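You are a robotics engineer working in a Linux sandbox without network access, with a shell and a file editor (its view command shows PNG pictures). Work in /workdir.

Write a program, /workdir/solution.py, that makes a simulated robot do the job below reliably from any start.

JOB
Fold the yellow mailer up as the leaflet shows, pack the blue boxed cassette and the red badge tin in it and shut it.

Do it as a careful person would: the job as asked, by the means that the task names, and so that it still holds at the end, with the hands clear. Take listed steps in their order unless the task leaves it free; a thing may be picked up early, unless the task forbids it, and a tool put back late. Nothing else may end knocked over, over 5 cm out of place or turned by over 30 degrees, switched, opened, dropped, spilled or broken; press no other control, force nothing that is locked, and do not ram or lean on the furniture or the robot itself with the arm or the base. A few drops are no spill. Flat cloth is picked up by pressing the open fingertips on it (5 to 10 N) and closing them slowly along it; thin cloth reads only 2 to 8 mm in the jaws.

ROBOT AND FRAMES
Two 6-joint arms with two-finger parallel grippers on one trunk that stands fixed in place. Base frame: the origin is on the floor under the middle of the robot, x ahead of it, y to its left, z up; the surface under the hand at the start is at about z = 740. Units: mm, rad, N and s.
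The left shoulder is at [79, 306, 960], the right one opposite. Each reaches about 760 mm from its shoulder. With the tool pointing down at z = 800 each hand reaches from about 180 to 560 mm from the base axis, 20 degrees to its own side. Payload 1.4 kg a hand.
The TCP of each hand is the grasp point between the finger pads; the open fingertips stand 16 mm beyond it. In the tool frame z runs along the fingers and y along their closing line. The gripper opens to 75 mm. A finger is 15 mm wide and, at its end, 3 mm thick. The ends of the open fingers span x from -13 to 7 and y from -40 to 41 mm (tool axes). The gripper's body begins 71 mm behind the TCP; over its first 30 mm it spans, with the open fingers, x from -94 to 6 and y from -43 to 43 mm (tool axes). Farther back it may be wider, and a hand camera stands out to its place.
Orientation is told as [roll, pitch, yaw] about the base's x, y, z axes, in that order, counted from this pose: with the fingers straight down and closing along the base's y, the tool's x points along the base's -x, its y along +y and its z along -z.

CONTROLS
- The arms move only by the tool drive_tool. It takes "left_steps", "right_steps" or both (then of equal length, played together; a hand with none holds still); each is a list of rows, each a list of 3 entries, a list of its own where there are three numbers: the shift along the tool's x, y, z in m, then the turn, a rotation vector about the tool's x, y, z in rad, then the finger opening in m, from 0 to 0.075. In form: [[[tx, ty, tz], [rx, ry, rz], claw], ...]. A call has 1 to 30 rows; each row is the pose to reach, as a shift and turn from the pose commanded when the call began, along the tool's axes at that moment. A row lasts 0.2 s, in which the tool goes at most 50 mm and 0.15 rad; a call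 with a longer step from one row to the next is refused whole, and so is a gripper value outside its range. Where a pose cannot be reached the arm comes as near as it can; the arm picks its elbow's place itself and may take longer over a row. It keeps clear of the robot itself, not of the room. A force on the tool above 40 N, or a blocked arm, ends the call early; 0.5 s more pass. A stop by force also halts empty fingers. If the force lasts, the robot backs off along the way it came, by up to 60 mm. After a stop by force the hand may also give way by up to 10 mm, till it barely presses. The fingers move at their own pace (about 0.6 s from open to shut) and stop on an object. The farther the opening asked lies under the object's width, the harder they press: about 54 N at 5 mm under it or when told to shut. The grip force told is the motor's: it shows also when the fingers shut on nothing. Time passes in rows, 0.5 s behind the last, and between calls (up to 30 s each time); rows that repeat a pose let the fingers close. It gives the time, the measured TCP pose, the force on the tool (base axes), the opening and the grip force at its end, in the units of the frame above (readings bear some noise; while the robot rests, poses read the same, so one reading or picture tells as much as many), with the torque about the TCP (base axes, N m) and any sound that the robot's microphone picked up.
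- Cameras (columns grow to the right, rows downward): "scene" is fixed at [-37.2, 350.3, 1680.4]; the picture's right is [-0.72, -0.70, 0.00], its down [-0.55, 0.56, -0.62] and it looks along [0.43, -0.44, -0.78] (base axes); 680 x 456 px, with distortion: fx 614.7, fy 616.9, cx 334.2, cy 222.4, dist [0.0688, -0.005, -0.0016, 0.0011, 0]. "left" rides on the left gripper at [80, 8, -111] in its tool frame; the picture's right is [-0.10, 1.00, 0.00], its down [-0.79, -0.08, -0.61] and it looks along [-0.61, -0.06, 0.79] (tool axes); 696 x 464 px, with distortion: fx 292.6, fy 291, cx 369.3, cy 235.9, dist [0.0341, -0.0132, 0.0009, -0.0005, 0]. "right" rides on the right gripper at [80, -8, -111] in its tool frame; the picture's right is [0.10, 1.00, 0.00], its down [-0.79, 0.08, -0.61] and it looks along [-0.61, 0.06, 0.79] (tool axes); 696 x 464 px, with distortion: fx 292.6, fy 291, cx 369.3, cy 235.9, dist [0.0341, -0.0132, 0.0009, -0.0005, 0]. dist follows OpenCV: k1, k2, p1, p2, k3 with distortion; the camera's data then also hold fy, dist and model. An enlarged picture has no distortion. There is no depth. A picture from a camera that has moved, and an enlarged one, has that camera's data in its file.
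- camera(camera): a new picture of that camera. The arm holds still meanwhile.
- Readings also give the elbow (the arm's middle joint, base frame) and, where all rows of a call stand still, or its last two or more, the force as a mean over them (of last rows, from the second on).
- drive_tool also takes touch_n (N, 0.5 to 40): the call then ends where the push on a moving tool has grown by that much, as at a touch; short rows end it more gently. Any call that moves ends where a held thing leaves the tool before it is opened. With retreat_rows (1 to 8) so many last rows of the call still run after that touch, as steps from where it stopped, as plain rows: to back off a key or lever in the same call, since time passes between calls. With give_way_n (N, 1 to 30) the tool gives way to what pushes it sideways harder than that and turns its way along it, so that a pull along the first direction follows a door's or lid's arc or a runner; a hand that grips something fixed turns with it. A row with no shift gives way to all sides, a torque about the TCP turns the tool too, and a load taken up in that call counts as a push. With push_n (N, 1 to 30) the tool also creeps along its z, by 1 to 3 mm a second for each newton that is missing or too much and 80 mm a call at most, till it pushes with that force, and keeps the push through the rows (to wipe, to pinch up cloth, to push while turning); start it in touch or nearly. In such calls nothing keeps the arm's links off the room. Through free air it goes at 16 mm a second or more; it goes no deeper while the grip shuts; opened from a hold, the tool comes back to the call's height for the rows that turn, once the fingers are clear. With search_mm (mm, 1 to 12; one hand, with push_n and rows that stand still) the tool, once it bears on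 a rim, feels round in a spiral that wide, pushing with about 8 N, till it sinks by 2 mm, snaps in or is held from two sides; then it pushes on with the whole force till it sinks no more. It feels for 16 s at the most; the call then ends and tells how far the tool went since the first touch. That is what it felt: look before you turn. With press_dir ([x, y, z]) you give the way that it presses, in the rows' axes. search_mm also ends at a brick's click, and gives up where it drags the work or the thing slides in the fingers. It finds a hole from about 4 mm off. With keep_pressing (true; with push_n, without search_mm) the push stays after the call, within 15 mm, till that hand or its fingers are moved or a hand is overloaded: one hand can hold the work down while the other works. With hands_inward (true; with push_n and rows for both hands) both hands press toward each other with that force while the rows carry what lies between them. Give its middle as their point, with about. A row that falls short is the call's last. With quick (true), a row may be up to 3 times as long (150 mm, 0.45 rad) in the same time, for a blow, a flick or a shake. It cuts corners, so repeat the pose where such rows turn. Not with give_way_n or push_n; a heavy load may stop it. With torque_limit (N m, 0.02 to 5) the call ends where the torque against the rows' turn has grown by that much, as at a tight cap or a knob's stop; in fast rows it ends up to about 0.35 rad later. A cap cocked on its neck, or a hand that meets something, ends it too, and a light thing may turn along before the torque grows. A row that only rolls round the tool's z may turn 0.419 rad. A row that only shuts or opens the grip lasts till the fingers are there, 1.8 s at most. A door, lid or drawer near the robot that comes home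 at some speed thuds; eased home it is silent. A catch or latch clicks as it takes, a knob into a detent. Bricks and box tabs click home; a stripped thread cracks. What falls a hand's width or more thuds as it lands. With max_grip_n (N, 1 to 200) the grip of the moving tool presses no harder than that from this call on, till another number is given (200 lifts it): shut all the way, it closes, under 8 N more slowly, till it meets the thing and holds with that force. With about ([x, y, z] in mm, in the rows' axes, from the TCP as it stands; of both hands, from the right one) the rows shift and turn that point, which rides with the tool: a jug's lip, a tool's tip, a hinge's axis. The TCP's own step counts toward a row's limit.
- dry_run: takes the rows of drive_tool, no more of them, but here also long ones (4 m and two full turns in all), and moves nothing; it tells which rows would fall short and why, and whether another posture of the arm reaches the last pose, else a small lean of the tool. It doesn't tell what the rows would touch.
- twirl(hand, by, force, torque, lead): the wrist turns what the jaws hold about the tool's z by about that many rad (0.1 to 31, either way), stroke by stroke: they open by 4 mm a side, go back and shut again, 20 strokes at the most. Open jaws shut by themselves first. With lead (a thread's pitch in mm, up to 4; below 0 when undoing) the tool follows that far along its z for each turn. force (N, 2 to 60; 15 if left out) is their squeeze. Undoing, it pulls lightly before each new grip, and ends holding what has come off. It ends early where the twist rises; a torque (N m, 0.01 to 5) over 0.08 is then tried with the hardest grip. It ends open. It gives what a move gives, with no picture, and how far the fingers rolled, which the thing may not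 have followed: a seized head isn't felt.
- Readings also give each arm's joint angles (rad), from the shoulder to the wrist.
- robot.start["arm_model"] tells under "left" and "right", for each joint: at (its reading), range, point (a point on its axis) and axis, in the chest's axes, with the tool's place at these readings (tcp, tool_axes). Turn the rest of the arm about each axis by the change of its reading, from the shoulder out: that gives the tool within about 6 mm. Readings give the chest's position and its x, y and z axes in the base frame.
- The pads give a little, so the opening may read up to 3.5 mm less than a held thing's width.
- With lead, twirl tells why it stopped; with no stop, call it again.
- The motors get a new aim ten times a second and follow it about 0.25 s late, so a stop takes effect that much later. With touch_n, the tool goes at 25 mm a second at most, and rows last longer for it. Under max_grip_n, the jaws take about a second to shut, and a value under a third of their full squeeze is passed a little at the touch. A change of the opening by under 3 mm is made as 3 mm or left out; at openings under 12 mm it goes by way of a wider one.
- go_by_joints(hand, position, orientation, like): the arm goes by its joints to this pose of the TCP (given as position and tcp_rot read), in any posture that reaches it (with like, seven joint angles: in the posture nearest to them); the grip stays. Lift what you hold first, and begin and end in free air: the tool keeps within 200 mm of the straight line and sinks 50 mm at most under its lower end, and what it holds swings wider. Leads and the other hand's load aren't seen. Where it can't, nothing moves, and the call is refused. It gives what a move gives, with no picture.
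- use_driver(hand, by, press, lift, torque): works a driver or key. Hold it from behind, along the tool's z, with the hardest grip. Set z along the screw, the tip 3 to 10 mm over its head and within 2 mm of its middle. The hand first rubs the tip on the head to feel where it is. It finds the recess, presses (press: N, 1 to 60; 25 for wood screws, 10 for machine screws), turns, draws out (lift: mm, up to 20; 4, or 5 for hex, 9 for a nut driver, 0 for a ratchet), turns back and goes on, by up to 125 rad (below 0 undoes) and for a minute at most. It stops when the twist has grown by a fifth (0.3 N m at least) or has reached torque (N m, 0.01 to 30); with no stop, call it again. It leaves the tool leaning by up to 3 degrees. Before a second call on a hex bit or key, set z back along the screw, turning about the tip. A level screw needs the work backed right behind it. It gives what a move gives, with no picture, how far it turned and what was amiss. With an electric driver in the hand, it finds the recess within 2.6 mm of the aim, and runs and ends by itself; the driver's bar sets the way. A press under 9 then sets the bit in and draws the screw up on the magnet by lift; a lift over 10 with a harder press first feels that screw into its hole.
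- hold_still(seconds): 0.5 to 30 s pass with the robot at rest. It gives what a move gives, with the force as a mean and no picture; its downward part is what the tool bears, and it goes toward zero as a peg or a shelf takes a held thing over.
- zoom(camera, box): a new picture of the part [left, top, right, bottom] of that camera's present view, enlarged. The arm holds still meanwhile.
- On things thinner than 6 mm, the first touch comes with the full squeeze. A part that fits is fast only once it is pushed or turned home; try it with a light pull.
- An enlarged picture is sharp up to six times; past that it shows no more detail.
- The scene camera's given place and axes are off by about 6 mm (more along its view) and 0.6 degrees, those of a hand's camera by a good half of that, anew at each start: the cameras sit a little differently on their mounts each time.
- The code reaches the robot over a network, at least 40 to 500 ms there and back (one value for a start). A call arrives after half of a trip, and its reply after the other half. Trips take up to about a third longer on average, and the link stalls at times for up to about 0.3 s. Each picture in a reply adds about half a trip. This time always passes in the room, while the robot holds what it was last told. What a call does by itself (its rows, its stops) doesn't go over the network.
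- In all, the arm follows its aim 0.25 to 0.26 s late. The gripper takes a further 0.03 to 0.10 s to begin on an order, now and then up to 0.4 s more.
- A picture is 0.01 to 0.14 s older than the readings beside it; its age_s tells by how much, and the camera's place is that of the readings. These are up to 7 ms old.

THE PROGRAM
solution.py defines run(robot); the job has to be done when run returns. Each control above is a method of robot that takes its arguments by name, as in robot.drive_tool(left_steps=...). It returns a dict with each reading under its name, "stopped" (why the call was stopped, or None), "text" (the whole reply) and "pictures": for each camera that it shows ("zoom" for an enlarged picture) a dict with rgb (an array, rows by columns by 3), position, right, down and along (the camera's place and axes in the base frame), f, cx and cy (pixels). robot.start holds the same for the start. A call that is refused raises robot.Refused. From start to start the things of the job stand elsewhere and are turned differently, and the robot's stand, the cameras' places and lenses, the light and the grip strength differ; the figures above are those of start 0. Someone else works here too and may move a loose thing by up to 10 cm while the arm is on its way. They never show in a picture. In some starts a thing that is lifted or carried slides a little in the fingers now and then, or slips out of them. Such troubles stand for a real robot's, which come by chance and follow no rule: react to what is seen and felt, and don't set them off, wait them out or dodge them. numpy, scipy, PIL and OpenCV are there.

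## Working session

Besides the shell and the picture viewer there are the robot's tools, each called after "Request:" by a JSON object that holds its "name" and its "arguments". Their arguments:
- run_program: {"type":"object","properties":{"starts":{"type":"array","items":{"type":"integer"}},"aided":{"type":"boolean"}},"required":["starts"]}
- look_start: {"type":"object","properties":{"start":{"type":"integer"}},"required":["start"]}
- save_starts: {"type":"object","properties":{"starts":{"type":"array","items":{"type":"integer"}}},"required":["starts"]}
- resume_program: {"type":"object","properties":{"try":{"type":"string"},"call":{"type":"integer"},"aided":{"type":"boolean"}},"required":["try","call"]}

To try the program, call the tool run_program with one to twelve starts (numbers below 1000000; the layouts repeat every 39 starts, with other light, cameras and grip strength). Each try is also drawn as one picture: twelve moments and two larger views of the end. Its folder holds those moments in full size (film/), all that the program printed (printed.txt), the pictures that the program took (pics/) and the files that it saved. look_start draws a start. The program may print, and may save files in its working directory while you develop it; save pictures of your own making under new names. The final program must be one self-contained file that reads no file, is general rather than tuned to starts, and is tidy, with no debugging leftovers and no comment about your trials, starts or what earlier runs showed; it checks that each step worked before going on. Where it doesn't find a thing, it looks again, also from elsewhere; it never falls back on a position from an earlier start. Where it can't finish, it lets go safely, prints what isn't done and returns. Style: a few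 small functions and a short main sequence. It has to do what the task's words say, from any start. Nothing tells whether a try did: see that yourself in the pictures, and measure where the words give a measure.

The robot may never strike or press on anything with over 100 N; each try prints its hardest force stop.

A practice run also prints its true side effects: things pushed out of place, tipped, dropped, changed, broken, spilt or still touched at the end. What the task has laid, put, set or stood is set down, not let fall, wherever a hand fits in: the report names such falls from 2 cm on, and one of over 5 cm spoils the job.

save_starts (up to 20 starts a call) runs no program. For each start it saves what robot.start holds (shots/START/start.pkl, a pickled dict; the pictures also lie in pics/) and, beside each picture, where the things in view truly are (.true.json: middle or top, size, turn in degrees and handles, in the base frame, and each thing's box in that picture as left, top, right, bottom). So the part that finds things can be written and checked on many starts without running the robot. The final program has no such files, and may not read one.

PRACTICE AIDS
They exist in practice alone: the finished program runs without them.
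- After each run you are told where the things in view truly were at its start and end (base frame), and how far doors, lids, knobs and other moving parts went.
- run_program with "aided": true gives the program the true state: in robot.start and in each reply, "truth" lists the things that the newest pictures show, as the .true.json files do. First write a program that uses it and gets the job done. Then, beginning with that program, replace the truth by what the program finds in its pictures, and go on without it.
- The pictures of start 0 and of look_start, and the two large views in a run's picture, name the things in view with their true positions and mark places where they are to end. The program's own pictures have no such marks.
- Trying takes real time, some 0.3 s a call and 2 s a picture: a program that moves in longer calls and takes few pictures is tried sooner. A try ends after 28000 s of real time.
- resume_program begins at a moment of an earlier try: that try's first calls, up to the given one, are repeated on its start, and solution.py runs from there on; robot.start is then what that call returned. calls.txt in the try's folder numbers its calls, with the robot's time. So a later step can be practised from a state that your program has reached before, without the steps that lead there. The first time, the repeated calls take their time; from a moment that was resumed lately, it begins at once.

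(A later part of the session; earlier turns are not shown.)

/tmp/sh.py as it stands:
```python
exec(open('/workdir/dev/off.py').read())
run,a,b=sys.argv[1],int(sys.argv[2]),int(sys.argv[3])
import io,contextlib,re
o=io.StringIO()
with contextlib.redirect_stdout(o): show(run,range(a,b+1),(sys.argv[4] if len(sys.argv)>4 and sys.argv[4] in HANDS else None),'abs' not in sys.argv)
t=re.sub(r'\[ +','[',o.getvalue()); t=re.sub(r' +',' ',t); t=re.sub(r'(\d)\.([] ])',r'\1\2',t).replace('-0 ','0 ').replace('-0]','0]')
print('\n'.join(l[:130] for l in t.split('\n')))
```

```bash
cd /workdir && ./lg 071:52 "STEP shutting" 230 | head -40; echo; ./lg 071:85 "STEP shutting" 230 | head -30
```

```text
[622] STEP shutting the lid t=1165.6
[625] look lr [85] 1s box [395 -3 -89] err [1 8 1] winR 96/97 winL 97/97 topL 90/81! innL 90/98!
[630] look l [85] 0s box [392 -3 -90] err [1 7 1] innL 90/98!
[661] cupped l tips [-41 -18 69 3 -18 83] lead [2 -1 2] F [5 -6 -1] gap 45.9 lid=-28 topL=81 innL=98
[663] low l tips [-75 -19 66 -6 -18 66] lead [-2 0 -2] F [-5 7 0] gap 69.7 lid=-28 topL=81 innL=98
[665] shut l tips [-76 -17 40 -7 -16 40] lead [-2 -2 25] F [-5 5 14] gap 69.3 lid=-29 topL=81 innL=98
[671] look lr [84] 2s box [382 9 -91] err [1 7 1] lid -28 tuck 26 winL 97/78! topL 90/81! innL 90/98!
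[671] PROBLEM the lid springs open shut_lid:1651 t=1234.4
[678] look lr [84] 0s box [382 9 -91] err [1 7 1] winL 97/78! topL 90/81! innL 90/98!
[681] look lr [87] 0s box [382 9 -91] err [1 7 1] winR 97/96 winL 83/78 topL 90/81! innL 90/98!
[685] look l [89] 0s box [377 10 -93] err [2 7 1] innL 90/98!
[716] cupped l tips [-41 -17 69 -0 -17 82] lead [3 -1 2] F [3 -6 -1] gap 43.2 lid=-28 topL=81 innL=98
[718] low l tips [-76 -19 65 -7 -19 66] lead [-2 1 -1] F [-6 6 0] gap 69.8 lid=-28 topL=81 innL=98
[720] shut l tips [-77 -16 39 -8 -16 39] lead [-1 -2 25] F [-0 -1 16] gap 69.7 lid=-29 topL=81 innL=98
[726] look lr [85] 2s box [368 20 -95] err [2 7 1] lid -26 tuck 26 topL 90/81! innL 90/98!
[726] PROBLEM the lid springs open shut_lid:1651 t=1311.1
[733] look lr [86] 0s box [367 20 -95] err [1 7 1] topL 90/81! innL 90/98!
[736] look lr [83] 1s box [367 21 -95] err [1 8 1] winR 97/96 winL 79/78 topL 90/81! innL 90/98!
[742] look l [89] 0s box [367 19 -95] err [1 7 1] topL 90/81! innL 90/98!
[748] squeezed l tips [65 40 112 79 40 104] lead [0 -1 2] F [-0 2 -0] gap 15.3 winL=162 topL=81
[752] look lr [83] 0s box [368 19 -95] err [1 7 1] winL 97 topL 90/81! innL 91/98!
[767] look lr [86] 0s box [381 -1 -91] err [2 7 1] topL 90/81! innL 91/98!
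[772] look l [88] 0s box [379 1 -92] err [4 8 1] innL 91/98!
[803] cupped l tips [-41 -19 70 3 -19 83] lead [2 0 1] F [4 -4 -1] gap 46.1 lid=-29 topL=81 innL=98
[805] low l tips [-76 -18 65 -6 -18 66] lead [-2 0 -1] F [-4 5 0] gap 70.0 lid=-29 topL=81 innL=98
[807] shut l tips [-78 -15 40 -8 -15 40] lead [-0 -3 24] F [-5 4 14] gap 69.8 lid=-29 topL=81 innL=98
[813] look lr [82] 2s box [368 11 -94] err [1 7 1] lid -28 tuck 27 winL 98/78! topL 90/81! innL 91/98!
[813] PROBLEM the lid springs open shut_lid:1651 t=1454.7
[820] look lr [85] 0s box [368 11 -94] err [1 7 1] winL 98/78! topL 90/81! innL 91/98!
[823] look lr [88] 0s box [368 11 -94] err [1 7 1] winR 96/96 winL 84/78 topL 90/81! innL 91/98!
[834] look lr [84] 0s box [382 -0 -91] err [2 7 1] topL 90/81! innL 91/98!
[839] look l [86] 0s box [379 1 -92] err [2 7 0] innL 91/98!
[870] cupped l tips [-40 -18 70 1 -19 83] lead [1 0 1] F [4 -4 -1] gap 43.4 lid=-29 topL=81 innL=98
[872] low l tips [-76 -18 64 -5 -18 65] lead [-2 0 -1] F [-6 6 1] gap 70.4 lid=-29 topL=81 innL=98
[874] shut l tips [-77 -16 39 -7 -16 39] lead [-1 -2 25] F [-1 0 14] gap 70.2 lid=-29 topL=81 innL=98
[880] look lr [85] 2s box [369 11 -94] err [1 7 1] lid -27 tuck 26 topL 90/81! innL 91/98!
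[880] PROBLEM the lid springs open shut_lid:1651 t=1552.6
[887] look lr [88] 0s box [368 11 -94] err [0 7 1] topL 90/81! innL 91/98!
[890] look lr [87] 1s box [369 11 -94] err [1 7 1] winR 97/96 winL 82/78 topL 90/81! innL 91/98!
[896] look l [90] 0s box [368 10 -93] err [1 7 1] topL 90/81! innL 91/98!

[648] STEP shutting the lid t=1179.1
[651] look lr [85] 1s box [396 -2 -91] err [3 8 1] winR 97/97 winL 96/95
[656] look l [91] 0s box [392 -2 -92] err [4 7 2]
[682] PROBLEM the lid does not come down tuck_in:1620 < lower_lid:1625 < shut_lid:1649 t=1224.8
[691] look lr [76, 77, 76, 79] 4s box [362 17 -94] err [3 6 1] lid 2/-1 tuck 35/36
[694] look lr [82] 1s box [361 18 -94] err [2 7 1] winR 94/97 winL 94/95
[704] look lr [66, 65] 1s box [382 1 -90] err [4 8 1]
[709] look l [82] 0s box [379 1 -91] err [4 7 1] lid 2/-6!
[734] PROBLEM the lid does not come down tuck_in:1620 < lower_lid:1625 < shut_lid:1649 t=1306.7
[743] look lr [76, 76, 77, 76] 6s box [353 -2 -93] err [4 7 1] lid 7 tuck 34
[746] look lr [81] 1s box [353 -3 -93] err [4 6 1] winR 93/97 winL 94/94
[757] look lr [81] 0s box [385 2 -90] err [4 7 1] lid -0
[762] look l [86] 0s box [382 2 -91] err [5 7 2]
 [785] | heard: thud, thud, thud
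[792] cupped l tips [-42 -16 69 2 -17 82] lead [3 -3 3] F [4 -6 -2] gap 46.0 
[794] low l tips [-76 -19 65 -6 -19 66] lead [-2 1 -1] F [-6 6 1] gap 69.9 
[796] shut l tips [-77 -17 3 -7 -17 3] lead [-1 -1 61] F [-5 3 15] gap 69.5 
[802] look lr NOT FOUND [0, 0, 3, 0] 2s box [382 2 -91] err [183 -59 9] TILT 112 lid 88 tuck 88
[802] PROBLEM the mailer does not look as it should survey:808 < lower_lid:1637 < shut_lid:1649 t=1410.7
[809] look lr NOT FOUND [0, 0, 1, 0] 2s box [382 2 -91] err [183 -59 9] TILT 112 lid 88 tuck 88
[810] look lr NOT FOUND [0, 0, 0, 0] 2s box [197 -118 71] err [-2 -179 171] TILT 112 lid 88 tuck 88
[810] PROBLEM the right hand cannot reach [152 -385 984] readings_for:679 < swing:729 < stand_back:801 < find_mailer:1671 t=1418.5
 [815] | right hand out of reach, approached as far as the arm can: row 6 (row 6: the arm would meet the robot's body; short by 10.0 mm and 0.0 rad)
[817] look lr NOT FOUND [0, 0, 0, 0] 2s box [197 -118 71] err [-2 -179 171] TILT 112 lid 88 tuck 88
[818] look lr NOT FOUND [0, 0, 0, 0] 1s box [-23 -258 229] err [-222 -319 -31] TILT 112 lid 88 tuck 88
[818] PROBLEM the left hand cannot reach [-68 9 984] readings_for:679 < swing:729 < stand_back:801 < find_mailer:1671 t=1432.6
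 [820] go_by_joints REFUSED it found no way there; nothing moved
[820] PROBLEM it found no way there; nothing moved _answer:53 < rebase:772 < let_go:1727 t=1440.4
 [822] go_by_joints REFUSED it found no way there; nothing moved
[822] PROBLEM it found no way there; nothing moved _answer:53 < rebase:772 < let_go:1727 t=1441.9
```

```bash
cd /workdir && ./lg 071:87 "STEP shutting" 230 | head -16; echo; ./lg 071:90 "STEP shutting" 230 | head -40; cat dev/dbg.py
```

```text
[582] STEP shutting the lid t=1091.3
[585] look lr [82] 1s box [388 -3 -90] err [13 -6 0] winR 99/98 winL 97/97
[589] look l [87] 0s box [385 -2 -91] err [15 -5 0]
[616] PROBLEM the lid does not come down tuck_in:1620 < lower_lid:1625 < shut_lid:1649 t=1138.3
[625] look lr [3, 3, 79, 78] 5s box [247 34 -100] err [13 -4 -0] lid -15/-18 tuck 30/30
 [626] | left hand out of reach, approached as far as the arm can: row 4 (row 4: the arm would meet the robot's body; short by 22.0 mm and 0.0 rad)
[628] look lr [62, 61] 2s box [245 34 -100] err [11 -4 -0] winR 98/98 winL 96/97
 [631] | right hand out of reach, approached as far as the arm can: row 5 (row 5: the arm would meet the robot's body; short by 20.0 mm and 0.052 rad)
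 [632] | right hand out of reach, approached as far as the arm can: row 1 (row 1: the arm would meet the robot's body; short by 12.0 mm and 0.0 rad)
 [633] | right hand out of reach, approached as far as the arm can: row 1 (row 1: the arm would meet the robot's body; short by 12.0 mm and 0.0 rad)
 [634] | right hand out of reach, approached as far as the arm can: row 1 (row 1: the arm would meet the robot's body; short by 12.0 mm and 0.0 rad)
 [635] | right hand out of reach, approached as far as the arm can: row 1 (row 1: the arm would meet the robot's body; short by 20.0 mm and 0.035 rad)
 [636] | right hand out of reach, approached as far as the arm can: row 1 (row 1: the arm would meet the robot's body; short by 13.0 mm and 0.035 rad)
[641] look lr [7, 78] 1s box [246 33 -100] err [12 -5 -0]
[641] PROBLEM the mailer slipped from the fingers turn_box:958 < shut_lid:1647 t=1177.9
 [646] | left hand out of reach, approached as far as the arm can: row 4 (row 4: the arm would meet the robot's body; short by 22.0 mm and 0.0 rad)

[624] STEP shutting the lid t=1373.8
[627] look lr [85] 1s box [389 -4 -89] err [-7 0 1] winR 98/97 winL 98/98 topL 90/84!
[632] look l [89] 0s box [385 -3 -91] err [-6 0 0]
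[658] PROBLEM the lid does not come down tuck_in:1620 < lower_lid:1625 < shut_lid:1649 t=1431.5
[667] look lr [9, 6, 74, 74] 4s box [268 21 -99] err [-8 0 -0] lid -26/-28 tuck 50/49 winL 98/79! topL 90/84!
[670] look lr [79, 79] 3s box [268 21 -98] err [-8 -0 1] winR 93/94 winL 86/79!
[681] look lr [82] 0s box [382 3 -90] err [-6 -0 1]
[686] look l [85] 0s box [379 3 -91] err [-5 -1 1]
[711] PROBLEM the lid does not come down tuck_in:1620 < lower_lid:1625 < shut_lid:1649 t=1535.3
[720] look lr [76, 76, 76, 75] 4s box [366 6 -94] err [-7 1 -0] lid 20 tuck 75
[723] look lr [81] 1s box [366 6 -94] err [-7 1 0] winR 95/94 winL 88/88
[728] look l [82] 0s box [363 7 -95] err [-6 1 0]
[757] cupped l tips [-42 -17 70 0 -17 83] lead [4 -5 -2] F [-0 -0 8] gap 44.6 lid=70 tuck=125
[759] low l tips [-65 -22 66 5 -21 71] lead [-13 3 -4] F [-3 4 4] gap 70.0 lid=81 tuck=97
[761] shut l tips [-65 -21 58 5 -21 62] lead [-13 3 4] F [-3 3 14] gap 69.8 lid=91 tuck=88
[767] look lr [70, 70, 70, 69] 10s box [360 7 -94] err [-6 1 1] lid 87 tuck 85
[772] home l tips [-30 1 59 -30 1 59] lead [2 -1 27] F [2 3 20] gap 0.0 lid=91
[778] look lr [72, 72] 6s box [359 7 -94] err [-7 1 1] lid 87 winR 94/93 winL 92/88
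DONE 1674.3


# ================================================================ development only
import pickle, copy, builtins, traceback, time
np.set_printoptions(suppress=True, precision=1, linewidth=220)
TRUTH, RIG, COUNT = {}, [], [0]
_LOG = open('log.txt', 'a') if __name__ != '__main__' else None
THINGS = ('yellow mailer', 'blue boxed cassette', 'red badge tin')
TNAME = {'front': 'front wall', 'back': 'back wall', 'lid': 'lid', 'tuck': 'tuck flap'}
for _s, _w in ((1, 'right'), (-1, 'left')):
    TNAME.update({('front ear', _s): _w + ' front ear', ('back ear', _s): _w + ' back ear', ('wing', _s): _w + ' lid wing',
                  ('outer', _s): _w + ' outer wall', ('top', _s): _w + ' wall top', ('inner', _s): _w + ' inner wall'})


def log(*a):
    builtins.print(*a, file=_LOG, flush=True)


def print(*a):
    builtins.print(*a); log(*a)


def short(n):
    return n if isinstance(n, str) else {'front ear': 'fe', 'back ear': 'be'}.get(n[0], n[0][:3]) + ('R' if n[1] > 0 else 'L')


def overlay(world, view, scale=1):
    im = np.clip(view.rgb, 0, 255)
    im = (255 * (im / 255) ** 0.8).astype(np.uint8)
    if scale != 1: im = cv2.resize(im, None, fx=scale, fy=scale, interpolation=cv2.INTER_CUBIC)
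    if not hasattr(view, 'pose'): view.pose = world.camera(view)
    _, _, pixels, across = world.edges(view, world.x)
    if len(pixels):
        off, hit = find_edges(view, pixels, across, np.full(len(pixels), 3.0))
        for p, o, h in zip(pixels, off, hit):
            cv2.circle(im, tuple(np.round((p + .5) * scale - .5).astype(int)), 1, (0, 0, 255) if h and abs(o) < 1.8 else (255, 0, 0), -1)
    cs, _ = cv2.findContours(view.mask, cv2.RETR_LIST, cv2.CHAIN_APPROX_SIMPLE)
    cv2.drawContours(im, [(c * scale).astype(np.int32) for c in cs], -1, (0, 160, 0), 1)
    return im[..., ::-1]


def snapshot(rig):
    return ({k: v for k, v in rig.world.__dict__.items() if k != 'chains'},
            {k: v for k, v in rig.__dict__.items() if k not in ('robot', 'world', 'reply')})


def dump(name, what):
    with open(name, 'ab') as f: pickle.dump(what, f)


def loads(path):
    out = []
    with open(path, 'rb') as f:
        while True:
            try: out.append(pickle.load(f))
            except EOFError: return out


class Spy:
    def __init__(self, robot, n=0):
        self._r = robot; self.start = robot.start; self.n = n; self.Refused = robot.Refused; self.keep(robot.start)
    def keep(self, r):
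        self.t = r.get('t') or self.__dict__.get('t', 0)
        if r.get('pictures'):
            self.fresh = {t['name'].replace('yellow mailer ', ''): t for t in r.get('truth', [])}
            TRUTH.update(self.fresh)
            for p in r['pictures'].values(): p['call'], p['truth'] = self.n, self.fresh
    def __getattr__(self, name):
        def call(**kw):
            if RIG: dump('states.pkl', (self.n, *snapshot(RIG[0])))
            self.n += 1
            try: r = getattr(self._r, name)(**kw)
            except self.Refused as e:
                log(f'   [{self.n}] {name} REFUSED', str(e)[:200]); raise
            self.keep(r)
            odd = [l for l in r['text'].split('\n') if not l.startswith(('t:', 'left_', 'right_', 'chest', 'left joints', 'right joints', 'taken', 'stop')) and 'f, cx and cy' not in l]
            odd = [l for l in odd if not any(w in l for w in ('keeps pressing', 'pushes with', 'mean force', 'averaged'))]
            st = str(r['stopped'] or '').replace('stopped in ', '').replace('; the commanded pose is now the measured one', '').replace('(the readings are from after the stop)', '').replace('the force on the tool passed its limit at', 'FORCE')
            if odd or (st and 'held thing' not in st): log(f'   [{self.n}]', st, '|', ' / '.join(odd)[:300])
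            return r
        return call


def where():
    import sys
    return ' < '.join(f'{f.name}:{f.lineno}' for f in traceback.extract_tb(sys.exc_info()[2])[::-1] if f.name not in ('<lambda>', 'call', 'attempt', 'play', '_p', 'move'))


def truly(name):
    t = TRUTH.get({'tin': THINGS[2], 'cassette': THINGS[1]}[name])
    return t and (t['centre'], t['yaw'], t['tilt'])


def trace(*a):
    rig = RIG[0]
    if a[0] == 'STEP':
        rig.step = [n for n, _ in STEPS].index(a[1])
    if a[0] in ('STEP', 'PROBLEM'):
        dump('steps.pkl', (rig.robot.n, a[0], *snapshot(rig)))
        a += (f't={rig.robot.t}',)
    if a[0] == 'PROBLEM': a = (a[0], a[1][:60], *a[2:])
    log(f'[{rig.robot.n}]', *[round(float(v), 1) if isinstance(v, float) and abs(v) > 1 else v for v in a])


_view_init = View.__init__
def _vi(self, camera, picture, joints, gaps):
    _view_init(self, camera, picture, joints, gaps); self.args = (camera, {k: v for k, v in picture.items() if k != 'rgb'}, joints, gaps)
View.__init__ = _vi


_locate = World.locate
def _loc(W, views):
    before = copy.deepcopy({k: v for k, v in W.__dict__.items() if k != 'chains'})
    t0 = time.process_time()
    ok = _locate(W, views)
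    t0 = time.process_time() - t0
    if not _LOG: return ok
    n = RIG[0].robot.n
    seen = {}
    for v in views: seen.update(v.args[1].get('truth', {}))
    dump('looks.pkl', (n, before, [v.args for v in views], W.x, ok))
    ims = [cv2.copyMakeBorder(i := overlay(W, v), 0, max(0, 464 - i.shape[0]), 0, 0, 0)[:464] for v in views]
    cv2.imwrite(f'fit{n:04d}.jpg', np.hstack(ims))
    s = f'[{n}] look {"".join(v.camera[0] for v in views)} {"" if ok else "NOT FOUND "}{W.shares} {t0:.0f}s box {W.x[:3].round()}'
    m = seen.get('yellow mailer')
    if m:
        e = W.x[:3] - (*m['centre'][:2], m['yaw']); e[2] = (e[2] + 180) % 360 - 180
        s += f' err {e.round()}' + (f' TILT {m["tilt"]}' if m['tilt'] > 2 else '')
    for k, name in enumerate(NAMES[1:]):
        t, a = seen.get(TNAME[name]), W.angle(name)
        fresh = name in before['unsure']
        if t and abs(a - t['now']) > 6: s += f' {short(name)} {a:.0f}/{t["now"]:.0f}!'
        elif t and (fresh or abs(a - before['seen'][k]) > 4): s += f' {short(name)} {a:.0f}/{t["now"]:.0f}'
        elif not t and (fresh or abs(a - before['seen'][k]) > 4): s += f' {short(name)} {a:.0f}'
    log(s)
    return ok
World.locate = _loc


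_play = Rig.play
def _p(self, tracks, **o):
    out = 'raised'
    try:
        out = _play(self, tracks, **o)
    finally:
        if _LOG:
            dump('moves.pkl', dict(n=self.robot.n, out=out, opts=o, command=dict(self.command), joints=dict(self.joints), raw={k: v for k, v in self.reply.items() if k not in ('pictures', 'truth')}, moved=list(tracks)))
    return out
Rig.play = _p


def watch(rig, tag, hand, cam=None):
    if not WATCH: return
    B = inv(rig.spot()); g = rig.gaps[hand] / 2
    rig.clicks += str(rig.robot.camera(camera=cam or hand).get('heard')).count('click')
    f = rig.robot.fresh
    log(f'[{rig.robot.n}]', tag, hand[0], 'tips', carry(B @ rig.pose(hand), [(1.5, -g, TIP), (1.5, g, TIP)]).ravel().round(), 'lead', (carry(B @ rig.aim(hand), (0, 0, TIP)) - carry(B @ rig.pose(hand), (0, 0, TIP))).round(),
        'F', np.round(rig.reply[hand + '_ft_force']), 'gap', rig.gaps[hand],
        ' '.join(f'{short(n)}={f[TNAME[n]]["now"]:.0f}' for n in NAMES[1:] if TNAME[n] in f and abs(f[TNAME[n]]['now'] - rig.world.angle(n)) > 4),
        *[(k[:3], t['centre'], t['yaw'], t['tilt']) for k, t in f.items() if k in THINGS[1:] and tag in ('grasped', 'stood')])


WATCH, RESUME, LAST, ONCE = True, [], 99, False
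_Rig, _run = Rig, run


def run(robot):
    global Rig, STEPS
    first = 0
    if RESUME:
        def d(c):
            return sum(abs(np.degrees(robot.start[h + '_joint angles'])[JOINTS] - c[1][3]['joints'][h]).sum() for h in HANDS)
        cands = [(r, s) for r, n in RESUME for s in loads(f'/workdir/runs/{r}/steps.pkl') if s[0] == n][::-1]
        name, (n, kind, w, r) = min(cands, key=d)
        start = pickle.load(open(f'/workdir/runs/{name}/start.pkl', 'rb'))
        spy = Spy(robot, n); spy.start = start
        rig = _Rig(spy); rig.world.__dict__.update(w); rig.__dict__.update(r); rig.reply = robot.start
        first = rig.step
        log('resumed', name, n, kind, round(d((name, (n, kind, w, r))), 1))
    else:
        spy = Spy(robot); start = robot.start; rig = _Rig(spy); kind = 'STEP'
    pickle.dump(start, open('start.pkl', 'wb'))
    RIG.append(rig)
    try:
        if kind == 'PROBLEM':
            let_go(rig); find_mailer(rig)
        for k, (name, step) in list(enumerate(STEPS))[first:LAST + 1]:
            trace('STEP', name)
            problem = attempt(rig, step) if not ONCE else step(rig)
            if problem:
                attempt(rig, let_go)
                print(f'Stopped: {problem}. Not done:', name)
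                return
        print('DONE', rig.robot.t)
    except Exception:
        print(traceback.format_exc()[-300:])
```

```bash
cd /workdir && python3 /tmp/sh.py 071:85 655 683 | cut -c1-135; cat dev/off.py | head -60
```

```text
655 r tips [54 -34 21 54 -34 21] lead [1 2 3] [0 0 0] F [9 -1 -4] 
657 l tips [83 -5 249 104 -26 269] lead [4 1 1] [1 -1 -1] F [-5 8 -2] 
658 l tips [109 -18 217 129 -39 238] lead [-1 -1 -6] [0 1 0] F [0 1 4] 
659 l tips [110 -19 216 130 -40 237] lead [-3 0 -7] [0 1 0] F [-2 1 4] 
660 l tips [112 -19 215 132 -40 236] lead [-6 0 -9] [1 2 -1] F [3 -3 5] 
661 l tips [113 -19 214 132 -40 235] lead [-8 1 -9] [1 2 -1] F [6 -4 4] 
662 l tips [103 -20 215 122 -41 236] lead [-9 2 -9] [0 3 0] F [7 -6 6] 
662 r tips [58 -33 20 58 -33 20] lead [-1 1 3] [0 1 0] F [9 0 -3] 
663 l tips [78 -18 200 98 -40 221] lead [-4 2 -5] [0 1 0] F [1 -2 2] 
663 r tips [58 -32 21 58 -32 21] lead [-1 1 6] [0 1 0] F [4 -1 -4] 
664 l tips [69 -18 197 89 -40 217] lead [-5 2 -5] [0 1 0] F [7 -5 3] 
664 r tips [57 -32 24 57 -32 24] lead [-1 1 5] [0 1 0] F [10 0 -5] 
665 l tips [63 -18 194 83 -40 215] lead [-8 2 -9] [0 2 0] F [6 -4 4] 
665 r tips [58 -32 25 58 -32 25] lead [-1 1 4] [0 1 0] F [-1 0 -3] 
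666 l tips [56 -19 182 75 -40 203] lead [-10 3 -13] [1 3 0] F [4 -4 5] 
666 r tips [57 -32 25 57 -32 25] lead [-1 2 2] [0 0 0] F [9 2 -4] 
667 l tips [51 -18 178 77 -39 204] lead [-13 2 -16] [1 5 -1] F [-1 2 5] 
667 r tips [57 -28 28 57 -28 28] lead [-1 2 4] [0 1 0] F [11 -1 -4] 
668 l tips [43 -19 171 76 -40 200] lead [-14 3 -17] [1 5 -1] F [-3 7 5] 
668 r tips [57 -26 32 57 -26 32] lead [0 2 7] [0 1 0] F [7 -1 -6] 
669 l tips [37 -19 164 78 -38 195] lead [-15 3 -16] [1 5 -1] F [-6 5 4] 
669 r tips [59 -23 38 59 -23 38] lead [-2 3 9] [1 1 0] F [1 -2 0] 
670 l tips [33 -20 157 80 -34 183] lead [-14 4 -13] [1 4 0] F [-3 2 1] 
670 r tips [57 -22 42 57 -22 42] lead [-2 3 7] [1 1 0] F [9 0 -4] 
671 l tips [25 -15 146 76 -26 163] lead [-4 1 -3] [0 1 1] F [-6 8 -2] 
671 r tips [55 -19 45 55 -19 45] lead [0 2 6] [1 0 0] F [3 0 -3] 
672 l tips [33 -17 150 87 -22 161] lead [-4 0 -1] [0 1 0] F [-8 7 -3] 
672 r tips [56 -19 46 56 -19 46] lead [0 2 5] [1 0 0] F [-1 0 -3] 
673 l tips [31 -18 151 79 -20 158] lead [-3 0 -2] [0 1 1] F [-7 6 0] 
673 r tips [57 -18 47 57 -18 47] lead [-1 2 5] [1 0 0] F [3 0 -4] 
674 l tips [32 -19 149 72 -19 153] lead [-6 1 -2] [0 2 1] F [-5 4 0] 
674 r tips [57 -18 48 57 -18 48] lead [-1 2 6] [1 0 0] F [2 1 -3] 
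675 l tips [15 -14 143 56 -14 146] lead [-2 -3 3] [-1 0 0] F [10 -8 2] 
675 r tips [57 -17 48 57 -17 48] lead [-1 2 6] [1 0 0] F [4 0 -5] 
676 l tips [5 -18 144 48 -18 146] lead [-3 -2 2] [-1 1 0] F [10 -8 1] 
676 r tips [56 -18 49 56 -18 49] lead [-1 2 6] [1 0 0] F [10 0 -5] 
677 l tips [-3 -18 142 41 -18 144] lead [-7 -2 0] [-1 2 1] F [9 -4 5] 
677 r tips [56 -17 49 56 -17 49] lead [0 2 5] [1 0 0] F [6 0 -4] 
678 l tips [-7 -18 140 37 -18 143] lead [-17 -2 -7] [0 4 1] F [6 -3 12] 
678 r tips [57 -17 50 57 -17 50] lead [-1 1 4] [0 1 0] F [-2 -1 -2] 
679 l tips [-9 -18 134 35 -18 142] lead [-28 -2 -16] [0 7 1] F [3 3 18] 
679 r tips [57 -17 49 57 -17 49] lead [-2 1 3] [1 0 0] F [7 0 -2] 
680 l tips [-8 -16 124 35 -17 137] lead [-42 -3 -24] [-1 11 1] F [2 7 24] 
680 r tips [57 -18 49 57 -18 49] lead [-1 1 3] [1 0 0] F [6 0 -1] 
681 l tips [3 -19 115 44 -19 132] lead [-56 -1 -33] [-1 15 0] F [6 7 26] 
681 r tips [57 -18 49 57 -18 49] lead [-2 1 2] [1 0 0] F [-3 0 0] 
682 l tips [4 -20 112 44 -19 133] lead [-60 1 -40] [-1 16 -1] F [6 7 26] 
682 r tips [55 -17 48 55 -17 48] lead [0 1 2] [1 0 0] F [6 0 -1] 
683 r tips [55 -17 48 55 -17 48] lead [0 0 0] [0 0 0] F [4 0 -2] 

"""offline helpers: exec the dev modules, load a start"""
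import pickle, sys, glob, os
for f in ('a_geom','b_vision','c_rig','d_fold','e_pack','f_main'):
    exec(compile(open(f'/workdir/dev/{f}.py').read(), f, 'exec'))
_src = open('/workdir/dev/dbg.py').read()
exec(_src[:_src.index('class Spy')].replace("open('log.txt', 'a') if __name__ != '__main__' else None", 'None').replace('def print(', 'def _print('))
def trace(*a): pass
def watch(*a, **k): pass
def truly(*a): pass
def load(k): return pickle.load(open(f'/workdir/shots/{k}/start.pkl','rb'))
def rdir(run):
    a, b = run.split(':') if ':' in run else (run, None)
    return sorted(glob.glob(f'/workdir/runs/{a}_start{b}' if b else f'/workdir/runs/{a}*'))[-1]
def moves(run): return loads(rdir(run) + '/moves.pkl')
def jacobian(ch,q):
    links=ch.links(q); now=links[-1]@ch.tool
    axes=np.array([t[:3,:3]@a for t,a in zip(links,ch.axes)])
    arms=now[:3,3]-np.array([carry(t,p) for t,p in zip(links,ch.points)])
    return np.hstack([np.cross(axes,arms)/1000,axes]).T
_ST = {}
def states(run):
    if run not in _ST: _ST[run] = {n: (w, r) for n, w, r in loads(rdir(run) + '/states.pkl')}
    return _ST[run]
def blank(run): return World(pickle.load(open(rdir(run) + '/start.pkl','rb')))
def world(run,n):
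    W=blank(run); W.__dict__.update(states(run)[n][0]); return W
def show(run,calls,hand=None,local=True):
    for m in moves(run):
        if m['n'] in calls:
            W=world(run,m['n']-1)
            B=inv(W.box()@turn(Z,-90*np.round(W.x[2]/90))) if local else shift(z=-740)
            for h in ([hand] if hand else m['moved']):
                P=B@W.tool(h,m['joints'][h]); A=B@W.tool(h,m['command'][h]); g=m['raw'][h+'_finger_gap']/2
                print(m['n'],h[0],'tips',carry(P,[(1.5,-g,TIP),(1.5,g,TIP)]).ravel().round(),'lead',(carry(A,(0,0,TIP))-carry(P,(0,0,TIP))).round(),rotvec(A@inv(P)).round(),'F',np.round(m['raw'][h+'_ft_force']),m['opts'].get('push_n',''),m['out'] or '')
def picture(run, camera, pic):
    if not pic['call']: return pickle.load(open(rdir(run) + '/start.pkl','rb'))['pictures'][camera]
    calls = [int(l.split()[0]) for l in open(rdir(run) + '/calls.txt') if l.split()[-1] in ('camera', 'zoom')]
    files = sorted((f for f in glob.glob(rdir(run) + '/pics/*.png') if int(os.path.basename(f).split('_')[0])), key=lambda f: int(os.path.basename(f).split('_')[0]))
    f = files[len(files) - len(calls) + calls.index(pic['call'])]
    assert camera in f, (f, camera)
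    return pic | {'rgb': cv2.imread(f)[..., ::-1]}
def looks(run): return loads(rdir(run) + '/looks.pkl')
def fitdata(run, look):
    if isinstance(look, int): look = [l for l in looks(run) if l[0] == look][-1]
    n, before, args, x, ok = look
    W = blank(run); W.__dict__.update(copy.deepcopy(before)); truth = {}
    for a in args: truth.update(a[1].get('truth', {}))
    return W, [W.masked(View(c, picture(run, c, p), j, g)) for c, p, j, g in args], truth
```

```bash
cd /workdir && ls runs/071_start85 runs/071_start85/film; ls runs/071_start85/pics | tail -60 | tr '\n' ' '; cat /tmp/pic.py
```

```text
runs/071_start85:
calls.txt
film
film.png
fit0000.jpg
fit0003.jpg
fit0006.jpg
fit0009.jpg
fit0039.jpg
fit0045.jpg
fit0050.jpg
fit0058.jpg
fit0064.jpg
fit0070.jpg
fit0083.jpg
fit0088.jpg
fit0099.jpg
fit0102.jpg
fit0113.jpg
fit0116.jpg
fit0127.jpg
fit0133.jpg
fit0138.jpg
fit0150.jpg
fit0155.jpg
fit0166.jpg
fit0179.jpg
fit0184.jpg
fit0189.jpg
fit0201.jpg
fit0204.jpg
fit0215.jpg
fit0218.jpg
fit0229.jpg
fit0232.jpg
fit0242.jpg
fit0245.jpg
fit0255.jpg
fit0260.jpg
fit0278.jpg
fit0284.jpg
fit0301.jpg
fit0311.jpg
fit0318.jpg
fit0326.jpg
fit0334.jpg
fit0342.jpg
fit0350.jpg
fit0359.jpg
fit0381.jpg
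fit0415.jpg
fit0423.jpg
fit0459.jpg
fit0468.jpg
fit0476.jpg
fit0506.jpg
fit0511.jpg
fit0516.jpg
fit0533.jpg
fit0550.jpg
fit0586.jpg
fit0592.jpg
fit0602.jpg
fit0613.jpg
fit0622.jpg
fit0632.jpg
fit0644.jpg
fit0651.jpg
fit0656.jpg
fit0691.jpg
fit0694.jpg
fit0704.jpg
fit0709.jpg
fit0743.jpg
fit0746.jpg
fit0757.jpg
fit0762.jpg
fit0802.jpg
fit0809.jpg
fit0810.jpg
fit0817.jpg
fit0818.jpg
log.txt
looks.pkl
moves.pkl
pics
printed.txt
solution.py
start.pkl
states.pkl
steps.pkl

runs/071_start85/film:
00_0s.png
01_50s.png
02_97s.png
03_153s.png
04_237s.png
05_367s.png
06_516s.png
07_678s.png
08_843s.png
09_1046s.png
10_1289s.png
11_1447s.png
704_left.json 704_left.png 705_right.json 705_right.png 711_left.json 711_left.png 712_right.json 712_right.png 717_left.json 717_left.png 752_left.json 752_left.png 753_right.json 753_right.png 755_left.json 755_left.png 756_right.json 756_right.png 765_left.json 765_left.png 766_right.json 766_right.png 771_left.json 771_left.png 805_left.json 805_left.png 806_right.json 806_right.png 808_left.json 808_left.png 809_right.json 809_right.png 819_left.json 819_left.png 820_right.json 820_right.png 825_left.json 825_left.png 856_left.json 856_left.png 858_left.json 858_left.png 860_left.json 860_left.png 865_left.json 865_left.png 866_right.json 866_right.png 872_left.json 872_left.png 873_right.json 873_right.png 874_scene.json 874_scene.png 880_left.json 880_left.png 881_right.json 881_right.png 882_scene.json 882_scene.png exec(open('/workdir/dev/off.py').read())
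ims=[]
for a in sys.argv[1:]:
    run,n,cam=a.rsplit(':',2)
    im=picture(run,{'l':'left','r':'right'}[cam],{'call':int(n)})['rgb']
    ims.append((255*(im/255)**0.7).astype(np.uint8)[...,::-1])
if len(ims)%2: ims.append(ims[0]*0)
cv2.imwrite('/tmp/o.jpg',np.vstack([np.hstack(ims[i:i+2]) for i in range(0,len(ims),2)]))
```

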